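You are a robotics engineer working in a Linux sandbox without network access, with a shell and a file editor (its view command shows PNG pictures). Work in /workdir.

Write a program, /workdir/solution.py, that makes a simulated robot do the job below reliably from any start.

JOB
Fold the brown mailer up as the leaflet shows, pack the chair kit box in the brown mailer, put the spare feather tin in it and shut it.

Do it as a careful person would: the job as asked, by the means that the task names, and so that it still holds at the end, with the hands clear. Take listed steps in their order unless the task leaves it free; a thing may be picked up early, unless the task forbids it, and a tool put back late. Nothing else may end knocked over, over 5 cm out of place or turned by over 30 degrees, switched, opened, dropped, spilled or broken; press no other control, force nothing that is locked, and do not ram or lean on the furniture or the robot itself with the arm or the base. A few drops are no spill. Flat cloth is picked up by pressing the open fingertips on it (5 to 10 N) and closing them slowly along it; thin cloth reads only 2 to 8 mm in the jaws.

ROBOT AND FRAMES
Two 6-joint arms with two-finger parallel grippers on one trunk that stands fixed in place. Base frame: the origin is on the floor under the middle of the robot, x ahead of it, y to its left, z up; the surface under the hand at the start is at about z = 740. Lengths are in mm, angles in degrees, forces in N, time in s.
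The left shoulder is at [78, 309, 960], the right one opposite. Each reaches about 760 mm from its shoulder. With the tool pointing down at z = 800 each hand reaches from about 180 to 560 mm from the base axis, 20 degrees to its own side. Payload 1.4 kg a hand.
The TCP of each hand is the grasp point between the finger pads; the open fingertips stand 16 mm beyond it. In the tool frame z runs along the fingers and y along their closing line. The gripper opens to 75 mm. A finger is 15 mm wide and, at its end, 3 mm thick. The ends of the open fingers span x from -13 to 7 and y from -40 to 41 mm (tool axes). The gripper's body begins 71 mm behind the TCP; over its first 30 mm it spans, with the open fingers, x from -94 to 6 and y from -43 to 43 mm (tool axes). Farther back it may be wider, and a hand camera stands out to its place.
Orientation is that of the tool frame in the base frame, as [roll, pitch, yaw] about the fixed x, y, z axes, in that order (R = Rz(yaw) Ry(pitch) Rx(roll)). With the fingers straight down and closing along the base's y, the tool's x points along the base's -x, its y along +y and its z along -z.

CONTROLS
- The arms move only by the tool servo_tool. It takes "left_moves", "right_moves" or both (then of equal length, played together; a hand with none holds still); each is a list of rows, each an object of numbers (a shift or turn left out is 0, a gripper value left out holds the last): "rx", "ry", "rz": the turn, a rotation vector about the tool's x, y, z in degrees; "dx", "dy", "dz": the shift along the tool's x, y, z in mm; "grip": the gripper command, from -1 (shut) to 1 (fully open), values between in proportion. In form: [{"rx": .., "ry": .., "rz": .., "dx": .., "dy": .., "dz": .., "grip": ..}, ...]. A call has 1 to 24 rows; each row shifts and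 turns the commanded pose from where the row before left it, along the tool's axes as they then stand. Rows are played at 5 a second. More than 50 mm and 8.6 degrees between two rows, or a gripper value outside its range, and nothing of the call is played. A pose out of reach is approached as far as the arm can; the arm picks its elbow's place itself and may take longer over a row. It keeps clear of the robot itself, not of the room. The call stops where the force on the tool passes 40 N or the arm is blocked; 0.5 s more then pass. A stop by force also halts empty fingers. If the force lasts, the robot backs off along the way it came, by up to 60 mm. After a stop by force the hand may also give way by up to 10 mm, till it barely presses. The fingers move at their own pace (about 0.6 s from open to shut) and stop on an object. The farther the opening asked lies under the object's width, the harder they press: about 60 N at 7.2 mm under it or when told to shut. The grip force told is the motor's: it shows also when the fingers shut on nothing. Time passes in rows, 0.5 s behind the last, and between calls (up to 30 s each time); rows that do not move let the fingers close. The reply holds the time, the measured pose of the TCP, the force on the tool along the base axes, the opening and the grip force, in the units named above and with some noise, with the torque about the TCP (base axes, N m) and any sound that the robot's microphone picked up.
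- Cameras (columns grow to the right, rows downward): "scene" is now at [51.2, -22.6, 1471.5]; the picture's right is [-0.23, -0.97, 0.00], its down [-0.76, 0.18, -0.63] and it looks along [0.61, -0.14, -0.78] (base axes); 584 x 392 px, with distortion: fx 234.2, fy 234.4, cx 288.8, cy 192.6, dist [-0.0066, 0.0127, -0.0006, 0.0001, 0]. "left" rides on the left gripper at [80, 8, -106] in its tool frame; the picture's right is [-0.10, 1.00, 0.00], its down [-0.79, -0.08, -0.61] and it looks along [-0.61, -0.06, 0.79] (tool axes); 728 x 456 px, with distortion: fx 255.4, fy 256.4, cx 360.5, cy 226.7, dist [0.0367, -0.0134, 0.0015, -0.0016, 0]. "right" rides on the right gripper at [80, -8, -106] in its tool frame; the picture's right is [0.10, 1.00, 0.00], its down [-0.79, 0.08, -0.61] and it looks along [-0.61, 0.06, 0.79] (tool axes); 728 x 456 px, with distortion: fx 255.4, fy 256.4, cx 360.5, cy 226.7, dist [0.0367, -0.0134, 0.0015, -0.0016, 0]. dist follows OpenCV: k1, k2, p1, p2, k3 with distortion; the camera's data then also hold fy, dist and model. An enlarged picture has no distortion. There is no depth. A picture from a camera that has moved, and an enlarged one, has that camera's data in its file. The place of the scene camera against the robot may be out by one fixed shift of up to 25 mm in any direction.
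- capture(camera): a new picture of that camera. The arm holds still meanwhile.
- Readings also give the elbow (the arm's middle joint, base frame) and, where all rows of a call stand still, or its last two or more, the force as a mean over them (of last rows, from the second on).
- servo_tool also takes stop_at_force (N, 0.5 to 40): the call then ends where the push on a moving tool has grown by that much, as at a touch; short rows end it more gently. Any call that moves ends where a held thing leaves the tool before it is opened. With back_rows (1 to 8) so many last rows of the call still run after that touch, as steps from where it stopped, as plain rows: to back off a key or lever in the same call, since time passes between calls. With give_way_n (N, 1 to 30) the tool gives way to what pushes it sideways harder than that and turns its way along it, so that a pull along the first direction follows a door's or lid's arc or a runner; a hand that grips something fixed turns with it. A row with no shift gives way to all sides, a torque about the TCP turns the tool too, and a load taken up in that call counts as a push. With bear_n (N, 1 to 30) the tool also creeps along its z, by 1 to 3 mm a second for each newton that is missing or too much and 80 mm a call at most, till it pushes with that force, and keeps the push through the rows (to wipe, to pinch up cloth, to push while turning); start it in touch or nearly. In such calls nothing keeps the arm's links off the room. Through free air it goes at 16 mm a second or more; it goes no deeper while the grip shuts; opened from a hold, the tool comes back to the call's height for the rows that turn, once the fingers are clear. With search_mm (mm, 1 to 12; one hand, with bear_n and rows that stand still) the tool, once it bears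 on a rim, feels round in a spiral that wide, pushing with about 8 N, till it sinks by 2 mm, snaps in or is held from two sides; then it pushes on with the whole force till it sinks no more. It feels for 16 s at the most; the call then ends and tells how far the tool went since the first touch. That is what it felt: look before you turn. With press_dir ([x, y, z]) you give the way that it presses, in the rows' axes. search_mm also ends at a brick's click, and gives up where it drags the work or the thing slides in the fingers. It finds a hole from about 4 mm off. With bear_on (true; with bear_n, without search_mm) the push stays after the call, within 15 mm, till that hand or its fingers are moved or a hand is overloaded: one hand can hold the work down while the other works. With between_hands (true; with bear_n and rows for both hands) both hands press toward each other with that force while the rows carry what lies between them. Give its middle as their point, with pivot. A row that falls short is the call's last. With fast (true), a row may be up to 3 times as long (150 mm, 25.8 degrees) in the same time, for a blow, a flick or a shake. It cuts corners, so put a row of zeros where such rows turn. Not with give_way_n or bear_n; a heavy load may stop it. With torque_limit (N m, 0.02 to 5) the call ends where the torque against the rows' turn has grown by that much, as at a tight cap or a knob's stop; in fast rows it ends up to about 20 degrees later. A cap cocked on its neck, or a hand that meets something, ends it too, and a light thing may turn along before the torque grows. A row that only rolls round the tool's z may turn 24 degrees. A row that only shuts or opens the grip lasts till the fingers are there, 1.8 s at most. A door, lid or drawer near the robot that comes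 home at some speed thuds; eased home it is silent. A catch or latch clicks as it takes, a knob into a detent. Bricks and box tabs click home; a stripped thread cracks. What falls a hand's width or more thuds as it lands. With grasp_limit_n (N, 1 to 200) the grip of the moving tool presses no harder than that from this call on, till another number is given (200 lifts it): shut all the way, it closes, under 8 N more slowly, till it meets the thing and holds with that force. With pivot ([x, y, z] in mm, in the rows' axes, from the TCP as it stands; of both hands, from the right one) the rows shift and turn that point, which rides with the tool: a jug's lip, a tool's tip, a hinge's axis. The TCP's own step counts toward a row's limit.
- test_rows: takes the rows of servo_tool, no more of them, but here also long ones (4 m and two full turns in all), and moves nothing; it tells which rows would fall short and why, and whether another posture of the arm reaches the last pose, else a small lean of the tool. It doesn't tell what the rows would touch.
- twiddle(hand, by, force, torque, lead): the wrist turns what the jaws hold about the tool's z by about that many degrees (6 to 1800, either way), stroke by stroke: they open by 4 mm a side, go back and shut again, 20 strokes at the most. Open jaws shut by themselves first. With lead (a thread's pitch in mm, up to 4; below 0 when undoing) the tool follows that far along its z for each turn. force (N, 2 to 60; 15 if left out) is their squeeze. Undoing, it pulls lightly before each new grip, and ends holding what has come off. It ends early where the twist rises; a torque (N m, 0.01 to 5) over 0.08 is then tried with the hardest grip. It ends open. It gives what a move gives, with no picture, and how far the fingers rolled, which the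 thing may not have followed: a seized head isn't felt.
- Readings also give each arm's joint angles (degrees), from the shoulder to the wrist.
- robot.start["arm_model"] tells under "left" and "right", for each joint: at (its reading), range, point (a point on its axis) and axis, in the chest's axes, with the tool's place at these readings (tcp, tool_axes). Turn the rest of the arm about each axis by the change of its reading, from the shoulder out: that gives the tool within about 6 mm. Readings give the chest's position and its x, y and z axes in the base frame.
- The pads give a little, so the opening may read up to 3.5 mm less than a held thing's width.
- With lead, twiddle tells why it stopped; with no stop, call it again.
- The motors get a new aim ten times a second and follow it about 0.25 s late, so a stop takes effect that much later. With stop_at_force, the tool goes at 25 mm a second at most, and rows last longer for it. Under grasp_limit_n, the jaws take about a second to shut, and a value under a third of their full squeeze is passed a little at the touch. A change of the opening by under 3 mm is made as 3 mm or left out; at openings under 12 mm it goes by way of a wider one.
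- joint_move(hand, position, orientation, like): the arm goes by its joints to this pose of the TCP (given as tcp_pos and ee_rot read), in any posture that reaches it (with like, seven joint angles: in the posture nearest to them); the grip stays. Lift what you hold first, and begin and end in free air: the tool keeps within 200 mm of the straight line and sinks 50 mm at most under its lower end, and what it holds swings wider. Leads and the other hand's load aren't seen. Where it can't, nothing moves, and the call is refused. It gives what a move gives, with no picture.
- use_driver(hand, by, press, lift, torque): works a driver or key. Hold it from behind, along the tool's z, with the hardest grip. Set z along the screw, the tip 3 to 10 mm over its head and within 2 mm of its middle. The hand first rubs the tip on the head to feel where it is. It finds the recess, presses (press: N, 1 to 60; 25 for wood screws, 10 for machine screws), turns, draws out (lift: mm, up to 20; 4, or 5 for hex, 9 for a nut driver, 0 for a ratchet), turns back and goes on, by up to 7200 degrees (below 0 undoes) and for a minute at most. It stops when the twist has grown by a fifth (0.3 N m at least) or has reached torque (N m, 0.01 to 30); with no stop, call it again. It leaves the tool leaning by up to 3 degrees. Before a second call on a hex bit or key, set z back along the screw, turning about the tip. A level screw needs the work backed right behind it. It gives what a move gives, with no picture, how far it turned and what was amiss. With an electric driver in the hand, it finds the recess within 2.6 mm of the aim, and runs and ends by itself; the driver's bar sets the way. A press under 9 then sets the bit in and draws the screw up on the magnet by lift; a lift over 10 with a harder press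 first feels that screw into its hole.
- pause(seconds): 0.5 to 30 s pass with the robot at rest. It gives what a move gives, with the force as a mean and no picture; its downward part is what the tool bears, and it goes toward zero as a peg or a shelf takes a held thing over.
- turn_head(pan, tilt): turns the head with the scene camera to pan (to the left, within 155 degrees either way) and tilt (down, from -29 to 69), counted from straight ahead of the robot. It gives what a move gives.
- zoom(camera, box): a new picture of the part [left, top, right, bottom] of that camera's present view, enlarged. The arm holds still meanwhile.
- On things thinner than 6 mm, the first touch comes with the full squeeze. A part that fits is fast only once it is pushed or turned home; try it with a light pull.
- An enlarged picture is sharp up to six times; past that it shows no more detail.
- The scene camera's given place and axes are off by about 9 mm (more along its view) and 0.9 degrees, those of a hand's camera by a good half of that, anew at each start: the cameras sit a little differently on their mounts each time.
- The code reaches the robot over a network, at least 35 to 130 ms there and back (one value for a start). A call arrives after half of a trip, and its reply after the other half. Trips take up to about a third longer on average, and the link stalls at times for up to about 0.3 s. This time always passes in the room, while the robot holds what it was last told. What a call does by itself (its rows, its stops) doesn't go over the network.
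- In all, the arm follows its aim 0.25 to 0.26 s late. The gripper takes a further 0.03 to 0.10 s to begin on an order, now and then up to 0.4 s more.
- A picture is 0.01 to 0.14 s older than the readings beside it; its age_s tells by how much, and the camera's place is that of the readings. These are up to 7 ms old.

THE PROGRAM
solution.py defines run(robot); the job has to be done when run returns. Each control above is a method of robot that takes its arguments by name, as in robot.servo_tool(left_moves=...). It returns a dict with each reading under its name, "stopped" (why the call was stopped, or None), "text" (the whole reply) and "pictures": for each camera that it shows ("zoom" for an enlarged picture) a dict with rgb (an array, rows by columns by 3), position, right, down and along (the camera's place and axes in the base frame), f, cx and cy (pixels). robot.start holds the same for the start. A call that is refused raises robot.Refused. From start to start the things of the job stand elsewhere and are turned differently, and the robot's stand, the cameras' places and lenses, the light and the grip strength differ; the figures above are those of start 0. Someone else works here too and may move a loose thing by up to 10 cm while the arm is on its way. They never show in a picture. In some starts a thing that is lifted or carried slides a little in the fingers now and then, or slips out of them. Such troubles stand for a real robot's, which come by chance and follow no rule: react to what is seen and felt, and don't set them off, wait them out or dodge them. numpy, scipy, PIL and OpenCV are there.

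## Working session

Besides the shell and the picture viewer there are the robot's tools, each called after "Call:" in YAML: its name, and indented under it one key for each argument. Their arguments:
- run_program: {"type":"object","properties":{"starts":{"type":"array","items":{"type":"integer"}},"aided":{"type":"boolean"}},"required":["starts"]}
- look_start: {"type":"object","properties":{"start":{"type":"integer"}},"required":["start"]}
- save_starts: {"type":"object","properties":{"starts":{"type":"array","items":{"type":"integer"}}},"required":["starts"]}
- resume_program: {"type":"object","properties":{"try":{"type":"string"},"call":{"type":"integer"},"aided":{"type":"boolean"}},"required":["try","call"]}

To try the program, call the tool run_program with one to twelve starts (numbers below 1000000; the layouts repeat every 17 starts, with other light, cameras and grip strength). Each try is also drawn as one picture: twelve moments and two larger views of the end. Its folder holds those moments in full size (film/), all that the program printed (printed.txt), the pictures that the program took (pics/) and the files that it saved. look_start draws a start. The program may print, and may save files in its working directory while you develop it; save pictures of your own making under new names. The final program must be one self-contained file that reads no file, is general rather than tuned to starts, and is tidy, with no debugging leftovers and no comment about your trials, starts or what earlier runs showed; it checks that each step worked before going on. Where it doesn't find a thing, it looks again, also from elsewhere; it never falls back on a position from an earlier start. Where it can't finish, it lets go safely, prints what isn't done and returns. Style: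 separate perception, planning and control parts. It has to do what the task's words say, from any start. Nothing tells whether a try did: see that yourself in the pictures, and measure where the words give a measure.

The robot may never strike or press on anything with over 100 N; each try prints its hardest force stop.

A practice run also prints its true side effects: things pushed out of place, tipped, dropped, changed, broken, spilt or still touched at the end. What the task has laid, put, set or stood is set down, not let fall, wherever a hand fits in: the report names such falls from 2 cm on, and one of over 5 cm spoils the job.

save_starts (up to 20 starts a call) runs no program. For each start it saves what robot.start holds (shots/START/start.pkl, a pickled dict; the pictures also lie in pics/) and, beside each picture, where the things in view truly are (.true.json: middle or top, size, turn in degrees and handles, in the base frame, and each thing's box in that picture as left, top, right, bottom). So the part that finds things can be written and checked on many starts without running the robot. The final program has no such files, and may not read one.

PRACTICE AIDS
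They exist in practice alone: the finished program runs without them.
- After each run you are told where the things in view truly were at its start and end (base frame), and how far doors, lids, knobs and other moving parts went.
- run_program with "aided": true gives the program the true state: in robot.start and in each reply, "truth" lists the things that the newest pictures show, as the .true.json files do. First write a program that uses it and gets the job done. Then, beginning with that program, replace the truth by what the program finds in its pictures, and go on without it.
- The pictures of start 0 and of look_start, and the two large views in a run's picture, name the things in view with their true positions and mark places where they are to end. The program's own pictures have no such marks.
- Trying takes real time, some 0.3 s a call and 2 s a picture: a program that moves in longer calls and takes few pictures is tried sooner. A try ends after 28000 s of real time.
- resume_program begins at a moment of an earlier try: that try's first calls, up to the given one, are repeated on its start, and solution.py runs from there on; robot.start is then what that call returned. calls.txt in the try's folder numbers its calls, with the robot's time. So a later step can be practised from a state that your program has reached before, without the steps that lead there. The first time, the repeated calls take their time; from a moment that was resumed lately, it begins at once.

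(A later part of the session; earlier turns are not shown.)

```bash
cd /workdir; cat src/c_keys.py
```

```text
# ======================================================================================
# Planning: the strokes of the hands, in the frame of the thing they work on
# ======================================================================================

NO_FORCE = np.zeros(3)
# A key pose of the fingertips. Its point lies between them, or on one of them (finger +1 or -1). They are to push
# with force there; grip is the opening asked for, if not their width; card holds the hinge angles at that moment.
Key = namedtuple('Key', 'p R width force finger grip card', defaults=(0, NO_FORCE, 0, None, {}))


def eased(key):
    return key._replace(force=NO_FORCE)


def shifted(key, shift):
    return key._replace(p=key.p + shift, force=NO_FORCE)


def drawn_back(key, distance):
    return shifted(key, -distance * key.R[:, 2])


def tipped(key, R, pivot, shift):
    return key._replace(p=pivot + R @ (key.p - pivot) + shift, R=R @ key.R, force=NO_FORCE)


def opened(key, width):
    return key._replace(width=width, grip=None, force=NO_FORCE)


def push(angles, name, u, v, R, force=0):
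    """The shut fingertips against the outer face of a panel, at the point (u, v) of the blank."""
    p, inward = on_panel(angles, name, u, v)
    tips = 2.5 * abs(R[:, 1] @ inward) + 5.5 * abs(R[:, 0] @ inward)
    return Key(p - inward * (CARD / 2 + tips), R, 0, force * inward, card=angles)


def touch_down(key):
    """From above into touch; only then the force is built up."""
    return [shifted(key, 8 * Z), shifted(key, -4 * Z), key]


DRAG_KEYS = [Key(vec(u, 0, CARD), tool(azimuth, 0), 75, -8 * Z) for u in (0, 85, 165) for azimuth in (0, 45, -45)]


# ---------------------------------------------------------------- the front wall

# Ways to pinch the front wall: the hand, where along the wall, its sideways tilt and the side that its camera is on.
Stance = namedtuple('Stance', 'hand v tilt roll')
STANCES = [Stance(hand, v, tilt, roll) for hand in SIDE for v in (-60, -35, 35, 60) for tilt in (0, 10, -10, 20) for roll in (0, 180)]
CREASE, LEAN = -51.5, 34


def pinch(stance, u, lean, width, force, grip=None):
    """One finger stands on the base at u and the hand leans inward about it; the other is outside the front wall."""
    R = tool(-90 * SIDE[stance.hand], stance.tilt, stance.roll)
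    lowest_corner = 5.5 * abs(sind(stance.tilt))
    return Key(vec(u, stance.v, CARD + lowest_corner), rot(Y, lean) @ R, width, -force * Z, np.sign(R[0, 1]), grip)


def crack_stand(stance):
    return pinch(stance, CREASE + 2, -2, 70, 22)


def crack_keys(stance, width, lean):
    """With the wall pinched from its crease to its edge, rolling the hand lifts it off the table."""
    return [pinch(stance, CREASE - WALL + width + 1, a, width, 22, 0) for a in np.linspace(0, lean, int(lean / 8) + 1)[1:]]


def fold_keys(stance, angle):
    """The stand and the stroke that carry the front wall further from this angle, right over if it is high enough."""
    foot = min(42, 70 - WALL * cosd(angle))
    rise = np.degrees(np.arcsin(min(1, (WALL * sind(angle) + foot * sind(LEAN)) / WALL)))
    steps = [(0, angle + 3), (LEAN, LEAN + min(rise, 75))] + ([(LEAN, LEAN + 90), (LEAN, LEAN + 110)] if rise > 48 else [])
    stroke = []
    for lean, wall in steps:
        width = foot * cosd(lean) + WALL * cosd(wall - lean) + 1.5 if wall - lean <= 90 else foot * sind(wall) / sind(wall - lean)
        stroke.append(pinch(stance, CREASE + foot, lean, width, 20, max(0, width - 12)))
    return pinch(stance, CREASE + foot, 0, min(75, foot + WALL * cosd(angle) + 12), 20), stroke


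# ---------------------------------------------------------------- holds on the mailer

Clamp = namedtuple('Clamp', 'hand wall key')


def front_clamp(hand, v=62, tilt=26, roll=0):
    s = SIDE[hand]
    return Clamp(hand, 'front', Key(vec(CREASE, s * v, 32), tool(-90 * s, tilt, roll), CARD, grip=0))


def side_clamp(hand, tilt=20):
    return Clamp(hand, ('outer', SIDE[hand]), Key(vec(-6, 100 * SIDE[hand], 32), tool(0, tilt), 9, grip=0))


FRONT_CLAMPS = [front_clamp(hand, v, tilt, roll) for tilt in (26, 5) for roll in (0, 180) for hand in SIDE for v in (62, -45)]


def pinned(key):
    """A clamp that also presses the mailer on the table."""
    return key._replace(p=key.p - 2 * Z, force=-6 * Z)


def clamp_entry(clamp, angles):
    """The open fingers astride the wall, which may still lean outward."""
    if clamp.wall != 'front':
        return opened(clamp.key, 40)
    lean = WALL * cosd(min(angles.get('front', 0), 90))
    return shifted(opened(clamp.key, min(72, 30 + 1.3 * lean)), -0.45 * lean * X)


# ---------------------------------------------------------------- the back wall

LIFT_CLAMP = front_clamp('left', 45, 20)
LIFTED = tipped(LIFT_CLAMP.key, rot(X, -17) @ rot(Y, -12), vec(CREASE, 45, 0), vec(8, 0, 70))
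BASE_HOLD = Key(vec(-18, 20, CARD), tool(-90, 22), 0, -20 * Z)
FLAP_HOLD = Key(vec(0, 158, CARD), tool(-90, 24, -90), 0, -22 * Z)
# Wall angle, distance from the crease, v, length of finger beyond that point, azimuth, tilt, force.
ROD = [(14, 190, -87, 45, 64, 68, 1), (30, 190, -87, 45, 66, 74, 1.4), (50, 190, -87, 45, 68, 76, 1.4),
       (65, 190, -87, 45, 68, 74, 1.4), (80, 188, -87, 45, 70, 70, 1.4), (95, 185, -87, 45, 72, 64, 1.4),
       (108, 180, -85, 35, 80, 56, 1.5), (120, 165, -65, 5, 88, 50, 1.7), (132, 135, -58, 0, 88, 46, 2),
       (144, 110, -55, 0, 88, 42, 2.5), (156, 90, -55, 0, 88, 38, 3)]


def rod_key(angle, distance, v, beyond, azimuth, tilt, force):
    """The shut fingers lie like a rod behind the lid, which is the lever for the back wall."""
    R = tool(azimuth, tilt, 90)
    key = push({'back': angle}, 'back', -CREASE + distance, v, R, force)
    inward = vec(-sind(angle), 0, cosd(angle))
    return key._replace(p=key.p + beyond * (R[:, 2] - 0.25 * abs(R[:, 1] @ inward) * inward))


def rod_at(angle):
    return eased(rod_key(*[np.interp(angle, [row[0] for row in ROD], column) for column in zip(*ROD)]))


def rod_entry():
    """Level along the table, under the lid's right edge."""
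    key = eased(rod_key(*ROD[0]))
    key, ahead = key._replace(p=key.p * [1, 1, 0] + 16 * Z), rot(Z, ROD[0][4]) @ X
    return [shifted(key, 25 * Z - 90 * ahead), shifted(key, -70 * ahead), key]


def overbend_keys(rows=((150, 78, 4), (158, 68, 6), (166, 62, 8), (172, 60, 11))):
    """Card springs back by two fifths of its bend, so the wall is pressed almost flat."""
    return [push({'back': angle}, 'back', -CREASE + distance, -55, tool(88, 36, 90), force) for angle, distance, force in rows]


def upright_keys(angle):
    """Pushes a back wall that was knocked outward upright again."""
    return [push({'back': a}, 'back', 101.5, -88, tool(110, 40, 130), force) for a, force in ((angle - 18, 0), (angle, 2), (98, 2))]


# ---------------------------------------------------------------- the ears and the side walls

# Ear angle, height on the wall, azimuth, tilt, roll (as for the right side), force. The first angle counts from the ear's own.
EARS = {
    ('front ear', -1): [(-22, 28, 70, 41, 180), (10, 28, 66, 42, 178), (40, 26, 68, 41, 178), (70, 24, 74, 40, 180),
                        (100, 22, 82, 39, 185), (125, 20, 85, 38, 185), (152, 20, 87, 37, 185)],
    ('back ear', -1): [(-22, 18, 120, 32, 114), (10, 18, 112, 36, 108), (40, 18, 94, 48, 93), (70, 18, 87, 56, 90),
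                       (100, 18, 82, 62, 90), (125, 18, 67, 64, 92), (150, 18, 57, 66, 89)],
    ('front ear', 1): [(-22, 34, 16, 26, -80), (10, 34, 49, 34, -59), (40, 34, 72, 44, -51), (70, 34, 89, 55, -47),
                       (100, 34, 101, 61, -45), (125, 36, 108, 64, -45), (148, 38, 115, 65, -41)],
    ('back ear', 1): [(-22, 24, 110, 53, 104), (10, 24, 110, 53, 104), (40, 24, 98, 55, 102), (70, 24, 87, 59, 99),
                      (100, 24, 81, 62, 96), (125, 26, 73, 63, 99), (148, 28, 64, 63, 103)]}


def ear_keys(name, angles):
    s, end, keys = name[1], 1 if name[0] == 'back ear' else -1, []
    for (angle, height, azimuth, tilt, roll), force in zip(EARS[name], (0, 4.5, 4, 3, 2.5, 2, 2)):
        angle += 0 if keys else angles.get(name, 0)
        if not keys or angle > angles.get(name, 0):
            keys.append(push({**angles, name: angle}, name, end * (height - CREASE), s * 135, tool(-s * azimuth, tilt, -s * roll), force))
    return keys


def side_tool(s, lean, tilt):
    return rot(X, -s * lean) @ tool(0, tilt)


def flap_lift(clamp, s):
    """The holding hand tips the mailer so that the side flap leaves the table."""
    if clamp.wall == 'front':
        return tipped(clamp.key, rot(X, 5 * s), vec(0, -230 * s, 0), 3 * Z)
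    return tipped(clamp.key, rot(X, 4 * s), vec(0, -104 * s, 0), 8 * Z)


def flap_entry(s):
    return [Key(vec(-8, s * v, z), side_tool(s, 58, 12)) for v, z in ((262, 24), (256, 9), (221, 9))]


def roll_keys(s):
    """The inner finger carries the side flap up and over the ears; then the outer one backs the outer wall."""
    keys = []
    for outer, bend, along, lean, width, force, u, tilt in (
            (6, 4, 46, 58, 0, 1.5, -8, 12), (22, 8, 46, 62, 0, 1.5, -8, 10), (45, 10, 42, 66, 0, 1.5, -8, 10),
            (66, 10, 32, 66, 0, 1.5, -10, 15), (88, 12, 22, 64, 10, 3, -12, 22), (90, 40, 20, 54, 30, 4, -14, 28),
            (90, 70, 19, 44, 44, 4, -15, 30), (90, 100, 19, 34, 46, 4, -15, 30), (89, 122, 26, 22, None, 2, -15, 31),
            (89, 145, 34, 10, None, 0, -14, 32)):
        top = min(90, max(bend / 2, bend - 8))
        angles, R = {('outer', s): outer, ('top', s): top, ('inner', s): bend - top}, side_tool(s, lean, tilt)
        (p, inward), across, grip = on_panel(angles, ('inner', s), u, s * (175.2 + along), 0), -s * R[:, 1], None
        if width is None:
            wall, normal = on_panel(angles, ('outer', s), u, s * 120, 0)
            width = (p - wall) @ normal / (across @ normal)
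            grip = width + 2 - (bend - 95) / 6
        keys.append(Key(p - across * width / 2 - inward * 2.5 * max(0, across @ inward), R, width, force * inward, grip=grip))
    return keys


def lock_keys(s, roll=22):
    """Down beside the inner wall, press its tab over the base, and roll inward till the tab drops into its slot."""
    R = side_tool(s, 0, 36)
    reach = [Key(vec(-6, s * 90, 30), side_tool(s, 5, 34), 31), Key(vec(2, s * 88, 14), side_tool(s, 2, 36), 37)]
    press = [Key(vec(2, s * (105 - width / 2), 15), R, width) for width in (34, 9)]
    rolled = []
    for angle in np.linspace(2, roll, 6):
        width = 9.4 + 52 * sind(angle)
        key = Key(vec(3, s * (104.7 - width / 2), 15), R, width, grip=width - 8)
        rolled.append(tipped(key, rot(X, s * angle), vec(0, s * 104.8, 66.6), 0))
    return reach + press, rolled, Key(vec(-3, s * 98, 30), R, 40)


# ---------------------------------------------------------------- the lid and the goods

TRAY = {'front': 90, 'back': 90, **locked_side(1), **locked_side(-1)}
SLOTS = {'kit': vec(0, -24, CARD), 'tin': vec(0, 56, CARD)}


def tuck_key(angles):
    """The jaws on both faces of the tuck flap, coming over its free edge from the left."""
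    p, R = panel_poses(angles)['tuck']
    z = -Y * sind(40) - R[:, 0] * cosd(40)
    x = np.cross(R[:, 2], z)
    x = x * np.sign(x[1])
    return Key(p + R @ [242.3, 50, CARD / 2], np.c_[x, np.cross(z, x), z], CARD, grip=0, card=angles)


def tuck_keys(rows=((-15, 20), (-30, 45), (-45, 75), (-55, 100), (-60, 120), (-62, 135))):
    return [tuck_key({**TRAY, 'lid': lid, 'tuck': tuck}) for lid, tuck in rows]


def wing_keys(s, angles):
    """The lid gives way while the wing is pushed round, so the stroke leads it."""
    name, keys = ('wing', s), []
    for angle, out, lead, force in ((-34, 45, 0, 0), (10, 43, 9, 3), (52, 42, 10, 3.3), (84, 43, 4, 3), (110, 43, -3, 3),
                                    (140, 42, -10, 3), (170, 42, -15, 3)):
        angle += 0 if keys else angles.get(name, 0)
        if not keys or angle > angles.get(name, 0) - 8:
            keys.append(push({**angles, 'lid': angles['lid'] + lead, name: angle}, name, 170.5, s * (92.3 + out), tool(-s * 50, 66), force))
    return keys


def shut_keys(angles):
    """The open fingers fork over the crease between lid and tuck flap: one lowers the lid, the other steers the flap in."""
    def point(lid, tuck, along, clear=0):
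        return on_panel({**TRAY, 'back': 89, 'lid': lid, 'tuck': tuck}, 'tuck' if along > 0 else 'lid', 216.3 + along, 0, -clear)[0]

    def fork(lid, tuck, middle, y, width, force):
        z = np.cross(Y, y) * cosd(34) - Y * sind(34)
        return Key(middle, np.c_[np.cross(y, z), y, z], width, -force * Z, card={'lid': lid, 'tuck': tuck})

    def one(lid, tuck, along, slope, width, force, clear=1.5):
        y = vec(cosd(slope), 0, sind(slope))
        return fork(lid, tuck, point(lid, tuck, along, clear) + y * np.sign(along) * width / 2, y, width, force)

    def both(lid, tuck, back, force):
        a, b = point(lid, tuck, -back), point(lid, tuck, 35)
        key = fork(lid, tuck, (a + b) / 2, (a - b) / norm(a - b), norm(a - b) - 1, force)
        return key._replace(p=key.p - 1.5 * key.R[:, 2])
    lid, tuck = angles['lid'], angles['tuck']
    return [one(lid, tuck, 35, -8, 52, 2, 5.5), one(lid + 8, 92, 35, -8, 50, 2), one(max(0, lid + 10), 104, 35, -8, 44, 2),
            both(max(15, lid + 12), 106, 20, 3), both(30, 108, 24, 3), both(45, 112, 26, 3.5), both(56, 115, 26, 3.5),
            both(62, 115, 26, 3.5), both(67, 114, 26, 3.5), one(70, 110, -26, 26, 56, 5), one(76, 100, -26, 22, 75, 5),
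            one(84, 100, -26, 15, 75, 7), one(92, 100, -26, 10, 75, 7), one(92, 100, -26, 10, 75, 14)]


def grasp_key(point, azimuth, tilt):
    """The jaws round a good whose underside's middle is at the point; the kit box lies along the azimuth."""
    return Key(point + 6 * Z, tool(azimuth, tilt), KIT_SIZE[1], grip=0)


# ---------------------------------------------------------------- the stages of the job

# What a stage needs room for: the keys of the working hand, those that the other hand holds the mailer with, and
# the mailer's shape; and the spot on the table that suits both arms best where nothing is in the way.
Stage = namedtuple('Stage', 'hand keys holds shape best clamp', defaults=(None, None))


def front_wall_stage(stance):
    stand, stroke = fold_keys(stance, 45)
    return Stage(stance.hand, [crack_stand(stance), crack_keys(stance, 62, LEAN)[-1], stand, *stroke[1:3],
                               shifted(opened(stroke[2], 75), 40 * Z)], [], {})


def lay_out_stages():
    shape, stages = {'front': 90, 'back': 88}, {}
    rod = [rod_key(*row) for row in ROD]
    stages['back'] = Stage('right', rod_entry() + rod + overbend_keys() + [drawn_back(rod_at(72), 90)],
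                           [LIFTED, BASE_HOLD, FLAP_HOLD], {'front': 75}, vec(342, -140, 0), LIFT_CLAMP)

    def held(name, clamp, keys, best, holds=()):
        stages[name] = Stage(OTHER[clamp.hand], keys, [*holds, pinned(clamp.key)], shape, best, clamp)
    for s, clamp in ((-1, front_clamp('left')), (1, side_clamp('right', 34))):
        for name in (('front ear', s), ('back ear', s)):
            stroke = ear_keys(name, {**shape, ('back ear', s): -29})
            held(name, clamp, [drawn_back(stroke[0], 30)] + stroke, vec(372, -135, 2))
        reach, rolled, off = lock_keys(s)
        held(('inner', s), clamp, flap_entry(s) + roll_keys(s) + reach + [rolled[-1], drawn_back(off, 70)]
             + (upright_keys(80) if s < 0 else []), vec(372, -135, 2), [flap_lift(clamp, s)])
        shape = {**shape, **locked_side(s)}
    held('tuck', side_clamp('right', 34), [drawn_back(tuck_key(TRAY), 60)] + tuck_keys(), vec(372, -135, 2))
    shape = {**shape, 'lid': -24, 'tuck': 70}
    stages['pack'] = Stage('left', [grasp_key(slot + z * Z, -90, 15) for slot in SLOTS.values() for z in (0, 60)], [], shape, vec(360, -84, 17))
    for s, clamp in ((1, side_clamp('right')), (-1, front_clamp('left', 50))):
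        stroke = wing_keys(s, shape)
        held(('wing', s), clamp, [shifted(stroke[0], s * 38 * Y)] + stroke, vec(352, -68, 17))
    shape = {**shape, ('wing', 1): 100, ('wing', -1): 100}
    stroke = shut_keys(shape)
    stages['lid'] = Stage('left', [shifted(stroke[0], 35 * Z)] + stroke, [], shape, vec(342, -54, 17))
    return stages


STAGES = lay_out_stages()
```

```bash
cd /workdir; cat src/c_plan.py
```

```text
# ======================================================================================
# Planning: where the work fits, and the ways through free air
# ======================================================================================

WORLD = np.zeros(3), np.eye(3)
AMPLE = 10


class Room:
    """The table and the things on and around it that the hands and the mailer must keep off."""

    def __init__(self, table, leaflet):
        self.table, self.leaflet, self.goods = table, leaflet, {}

    def gap(self, points, goods=()):
        """Distance from the leaflet with its stand, the wall behind the table, the clutter to its right, and these goods."""
        x, y, z = np.moveaxis(apply(inverse(on_table(self.leaflet)), points), -1, 0)
        beyond = np.stack([z * sind(30) - x * cosd(30), x - 215, np.abs(y) - 212, z - 260], -1)
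        gaps = [norm(np.maximum(beyond, 0)) + np.minimum(beyond.max(-1), 0), self.table[0] + TABLE_SIZE[0] - points[..., 0],
                np.maximum(points[..., 1] - self.table[1] + 70, z - 15)]
        return np.min(gaps + [self.good_gap(name, points) for name in goods], 0)

    def good_gap(self, name, points):
        size = GOODS[name][0]
        return box_gap(apply(inverse(on_table(self.goods[name])), points) - Z * size[2] / 2, size / 2)

    def inside(self, points):
        """How far points lie inside the table's edges."""
        return -box_gap(points[..., :2] - self.table - TABLE_SIZE / 2, TABLE_SIZE / 2)


CARD_RIMS = {name: np.vstack([edge_samples(panel.outline, 30, 30)[0].reshape(-1, 3), np.pad(panel.outline, ((0, 0), (0, 1)))])
             for name, panel in PANELS.items()}


def card_points(angles):
    return np.vstack([apply(pose, CARD_RIMS[name]) for name, pose in panel_poses(angles).items()])


def joint_aim(calibration, key, place):
    """The joint readings at a key, and the aim beyond them at which the soft arm gives the key's force."""
    p, R = chain(place, key[:2])
    contact = TIP + Y * key.finger * (key.width / 2 + 1)
    q = calibration.joints_for((p - R @ contact, R))
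    return q, pressing(calibration.hand, q, contact, turn(place[1], key.force))


def mesh(*axes):
    return np.stack(np.meshgrid(*axes, indexing='ij'), -1).reshape(-1, len(axes)).astype(float)


def apart(a, b):
    """How far spots are from each other, a degree counting as three millimetres."""
    return norm((a - b) * [1, 1, 3])


def least(checks, count, floor=-12):
    """The least of several margins for each of count cases; hopeless cases are not examined further."""
    margin = np.full(count, float(AMPLE))
    for check in checks[::3] + checks[1::3] + checks[2::3]:
        alive = np.flatnonzero(margin > floor)
        if len(alive):
            margin[alive] = np.minimum(margin[alive], check(alive))
    return margin


class Planner:
    """Judges places and ways by their margin: the least of the gaps (mm) and of the joints' reserves (degrees)."""

    def __init__(self, calibrations, room):
        self.calibrations, self.room = calibrations, room

    def key_margin(self, hand, key, shape, spots, goods=(), beside=None):
        """The margin of one key with the mailer at each spot, while the other hand is at the key beside."""
        place, calibration = on_table(spots), self.calibrations[hand]
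        q, aim = joint_aim(calibration, key, place)
        points, radii = arm_shape(hand, calibration.posture(q), key.width)
        arm = points[:, -ARM_BALLS:]
        card = card_gap(stacked(panel_poses({**shape, **key.card})), apply(inverse(place), arm).reshape(-1, 3))
        margins = [joint_margin(q), joint_margin(aim) + 2, trunk_gap(hand, aim, key.width) - 4,
                   (self.room.gap(points, goods) - radii).min(-1) - 12,
                   (np.minimum(card.reshape(len(spots), -1), arm[..., 2] - TABLE_Z) - radii[-ARM_BALLS:]).min(-1) + 2]
        if key.force[2] < -7 and key.p[2] < 10:
            margins.append(self.room.inside(chain(place, key[:2])[0]) - 6)
        if beside:
            other = self.calibrations[OTHER[hand]]
            others, sizes = arm_shape(OTHER[hand], other.posture(joint_aim(other, beside, place)[0]), beside.width)
            margins += [(norm(a[:, -ARM_BALLS:, None] - b[:, None, ::2]) - radii[-ARM_BALLS:, None] - sizes[::2]).min((1, 2)) - 15
                        for a, b in ((points, others), (others, points))]
        return np.min(margins, 0)

    def card_margin(self, shape, spots, goods=()):
        place = on_table(spots)
        return np.minimum(self.room.gap(apply(place, card_points(shape)), goods).min(-1) - 8, self.room.inside(place[0]) - 25)

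    def margin(self, stage, spots, goods=()):
        spots = np.atleast_2d(spots)
        work = [(OTHER[stage.hand], key, None) for key in stage.holds]
        work += [(stage.hand, key, stage.holds[-1] if stage.holds and i % 3 == 1 else None) for i, key in enumerate(stage.keys)]
        return least([lambda i: self.card_margin(stage.shape, spots[i], goods)]
                     + [lambda i, job=job: self.key_margin(*job[:2], stage.shape, spots[i], goods, job[2]) for job in work], len(spots))

    def spot_for(self, stage, now):
        """Where the mailer should stand for a stage; it stays if it is nearly as well off where it is."""
        def merit(spots):
            return self.margin(stage, spots) - apart(spots, stage.best) / 45
        best = stage.best
        if self.margin(stage, best)[0] < AMPLE - 2:
            for spots in (mesh(range(-70, 71, 14), range(-270, 141, 22), range(-21, 29, 7)), mesh(range(-9, 10, 3), range(-15, 16, 5), range(-4, 5, 2))):
                best = best + spots[merit(best + spots).argmax()]
        here, there = self.margin(stage, [now, best])
        return now if apart(now, best) < 32 and here > min(there, 8) - 3 else best

    def front_wall_place(self, now):
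        """A stance for the front wall, and where the flat blank has to be dragged for it."""
        for spots in (now[None], now + mesh(range(-140, 141, 14), range(-140, 141, 20), [0])):
            best = -np.inf, None, None, None
            for stance in STANCES if len(spots) == 1 else [s for s in STANCES if abs(s.v) > 50]:
                margin = self.margin(front_wall_stage(stance), spots)
                merit = margin - apart(spots, now) / 40 - abs(stance.tilt) / 8
                if merit.max() > best[0]:
                    best = merit.max(), stance, spots[merit.argmax()], margin[merit.argmax()]
            if best[3] > 4:
                break
        return best[1:3]

    def leg_margin(self, hand, keys, shape, starts, ends, goods=()):
        """The margin of moving the mailer straight between spots with a hand at these keys."""
        starts, ends = np.broadcast_arrays(np.atleast_2d(starts), ends)
        allowance = np.maximum(6 - self.card_margin(shape, starts, goods), 0)
        checks = []
        for t in np.linspace(0, 1, 7):
            spots = starts + (ends - starts) * t
            checks.append(lambda i, spots=spots, t=t: self.card_margin(shape, spots[i], goods) + allowance[i] * (1 - t) + 2)
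            checks += [lambda i, spots=spots, key=key: self.key_margin(hand, key, shape, spots[i], goods) for key in keys]
        return least(checks, len(starts), -4)

    def carries(self, clamps, shape, start, goal):
        """One or two legs (clamp, end spot) that take the mailer to the goal; the clamps come in order of preference."""
        def rate(starts, ends):
            margins = np.array([np.minimum(self.leg_margin(c.hand, [c.key, shifted(clamp_entry(c, shape), 50 * Z)], shape, starts, ends), 5)
                                - i / 20 for i, c in enumerate(clamps)])
            return margins.max(0), margins.argmax(0)
        (margin,), (choice,) = rate(start, goal)
        if margin > 1:
            return [(clamps[choice], goal)]
        vias = (start + goal) / 2 + mesh(range(-60, 61, 30), range(-100, 101, 40), np.array([-0.5, -0.25, 0, 0.25, 0.5]) * (goal - start)[2])
        (first, a), (second, b) = rate(start, vias), rate(vias, goal)
        i = np.argmax(np.minimum(first, second) - (apart(vias, start) + apart(vias, goal)) / 200)
        if max(margin, min(first[i], second[i])) < -3:
            raise Trouble('no way was found to move the mailer')
        return [(clamps[a[i]], vias[i]), (clamps[b[i]], goal)] if min(first[i], second[i]) > margin else [(clamps[choice], goal)]

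    def viewpoints(self, hand, mount, spot, random):
        """Joint angles of many postures from which a hand's camera sees the flat blank, well clear of everything."""
        n = 6000
        R = rot(Z, random.uniform(-180, 180, n)) @ rot(Y, 180 - random.uniform(0, 68, n)) @ rot(Z, random.uniform(-180, 180, n))
        along = turn(R, mount[1][:, 2])
        target = apply(on_table(spot), random.uniform([-10, -90, 0], [120, 90, 0], (n, 3)))
        p = target - along * random.uniform(230, 380, (n, 1)) - R @ mount[0]
        q = self.calibrations[hand].joints_for((p, R))
        q = q[(along[:, 2] < -0.6) & (joint_margin(q) > 10) & (q[:, 2] < 150) & (p[:, 0] > 240) & (p[:, 2] < 1000)]
        points, radii = arm_shape(hand, self.calibrations[hand].posture(q), 75)
        clear = (np.minimum(self.room.gap(points) - 60, points[..., 2] - TABLE_Z - 85) - radii).min(-1)
        return q[(clear > 0) & (trunk_gap(hand, q, 75) > 20) & ((points[..., 1] * SIDE[hand] - radii).min(-1) > -420)]


class Space:
    """Free air as it is at one moment for one hand, between the room, the mailer and the other arm."""

    def __init__(self, planner, hand, spot, angles, other_arm, goods):
        self.hand, self.calibration, self.room, self.goods = hand, planner.calibrations[hand], planner.room, goods
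        self.to_mailer, self.card, rim = inverse(on_table(spot)), stacked(panel_poses(angles)), card_points(angles)
        self.extent = rim.min(0) - 70, rim.max(0) + 70
        points, radii = other_arm
        self.other_hand, self.other_balls = cKDTree(points[radii == 0]), (points[radii > 0], radii[radii > 0])

    def clearance(self, q, width):
        points, radii = arm_shape(self.hand, self.calibration.posture(q), width, True)
        local = apply(self.to_mailer, points)
        gaps = np.minimum(self.room.gap(points) - 10, local[..., 2])
        near = ((local > self.extent[0]) & (local < self.extent[1])).all(-1)
        gaps[near] = np.minimum(gaps[near], card_gap(self.card, local[near]))
        for name in self.goods:
            gaps = np.minimum(gaps, self.room.good_gap(name, points))
        some = (radii > 0) | (np.arange(len(radii)) % 4 == 0)
        other = np.minimum(self.other_hand.query(points[:, some], distance_upper_bound=110)[0],
                           (norm(points[:, some, None] - self.other_balls[0]) - self.other_balls[1]).min(-1))
        return np.min([(gaps - radii).min(-1), (other - radii[some]).min(-1) - 18, trunk_gap(self.hand, q, width) + 4], 0)

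    def route(self, start, goal, width, random, need=16):
        """Joint angles to pass, in straight lines, from start to goal."""
        ends = np.array([start, goal])
        at_ends = self.clearance(ends, width)

        def free(a, b):
            samples = random.permutation(np.linspace(a, b, int(np.abs(a - b).max() / 2.5) + 3)[1:-1])
            for q in np.split(samples, [4, 14]):
                needs = np.minimum((at_ends - 2 + 0.3 * np.abs(q[:, None] - ends).max(-1)).min(-1), need)
                if len(q) and (self.clearance(q, width) < needs).any():
                    return False
            return True
        if free(start, goal):
            return [goal]
        p, R = forward(self.hand, ends)[:2]
        vias = [q for lift in (60 * Z, -70 * R[:, :, 2], 140 * Z) for q in solve(self.hand, (p + lift, R))]
        vias += [start + (goal - start) * random.random() + random.normal(size=6) * (5 + i / 14) for i in range(600)]
        reached = [], []
        for via in vias:
            via = np.clip(via, JOINT_RANGE[:, 0] + 3, JOINT_RANGE[:, 1] - 3)
            if self.clearance(via[None], width)[0] < need:
                continue
            links = [free(end, via) for end in ends]
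            if all(links):
                return [via, goal]
            for side in np.flatnonzero(links):
                reached[side].append(via)
                for partner in sorted(reached[1 - side], key=lambda q: norm(q - via))[:5]:
                    if free(via, partner):
                        return ([partner, via] if side else [via, partner]) + [goal]
        raise Trouble(f'no free way was found for the {self.hand} hand')

    def carry(self, name, ends):
        """The keys (in the world) that grasp a good and take it, low over the table, along the best of these ends.

        An end is a list of points for the good and its azimuth at them, or None where any will do.
        """
        spot, options = self.room.goods[name], []
        start = on_table(spot)[0]
        for tilt, azimuth, (points, final) in product((15, 0, 28), spot[2] + np.arange(0, 360, 180 if name == 'kit' else 30), ends):
            for spin in (0, 40, -40) if final is None else wrap(final - azimuth) + np.array([0, 360, -360]):
                if abs(spin) < 270:
                    low = [grasp_key(start + 30 * Z + (points[0] - start - 30 * Z) * t, azimuth + spin * t, tilt) for t in np.linspace(0, 1, 8)]
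                    keys = [grasp_key(start, azimuth, tilt)] + low + [grasp_key(point, azimuth + spin, tilt) for point in points[1:]]
                    options.append((keys, abs(spin) / 90 + norm(points[0] - start) / 150 + (tilt > 20) * 2))
        poses = [np.array([[key[i] for key in [shifted(keys[0], 70 * Z)] + keys] for keys, cost in options]) for i in (0, 1)]
        q = self.calibration.joints_for((poses[0] - poses[1] @ TIP, poses[1]))
        merit = np.minimum(joint_margin(q).min(-1), 16) - [cost for keys, cost in options]
        best = -np.inf, None
        for i in np.argsort(-merit)[:60]:
            if merit[i] > best[0]:
                gaps = np.r_[self.clearance(q[i, :2], 75), self.clearance(q[i, 2:], 56)] + 10 * (poses[0][i, :, 2] < TABLE_Z + 20)
                best = max(best, (min(merit[i], gaps.min() - options[i][1]), i))
        if best[0] < -4:
            raise Trouble(f'no way was found to carry the {name}')
        return options[best[1]][0]
```

```bash
cd /workdir; wc work/cal.py; ls work runs | head -150
```

```text
  393  1048 26060 work/cal.py
runs:
002_start11
003_start5
004_start5
005_start5
006_start5
007_start5
008_start5
009_start5
010_start5
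011_start5
012_start5
013_start5
014_start5
015_start5
016_start5
017_start5
018_start5
019_start5
020_start5
021_start5
022_start5
023_start5
024_start5
025_start5
026_start5
027_start5
028_start5
029_start5
030_start5
031_start5
032_start5
033_start5
034_start5
035_start5
036_start5
037_start5
038_start5
039_start5
040_start5
041_start5
042_start5
043_start5
044_start5
045_start5
046_start5
047_start5
048_start5
049_start5
050_start5
051_start5
052_start5
053_start5
054_start5
055_start5
056_start5
057_start5
058_start5
059_start5
060_start5
061_start5
062_start5
063_start5
064_start5
065_start5
066_start5
067_start5
068_start5
069_start5
070_start5
071_start5
072_start5
073_start5
074_start5
075_start5
076_start5
077_start5
078_start5
079_start5
080_start5
081_start5
082_start5
083_start5
084_start5
085_start5
086_start5
087_start5
088_start5
089_start5
090_start5
091_start5
092_start17
092_start18
092_start19
092_start20
092_start21
092_start23
092_start24
092_start25
092_start26

work:
base.py
bodyS.pkl
cal.py
cal5.pkl
e1.py
fast.py
geom.py
kin.py
l.txt
last.sh
lay.pkl
lay.py
lib.py
load.py
m1.png
m2.png
mk.sh
mkset.py
mont.py
o.txt
o1.txt
o2.txt
plot.py
pose5.pkl
r.txt
rect_raw.png
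set5.pkl
t.py
views5.pkl
vis.py
z.sh
```

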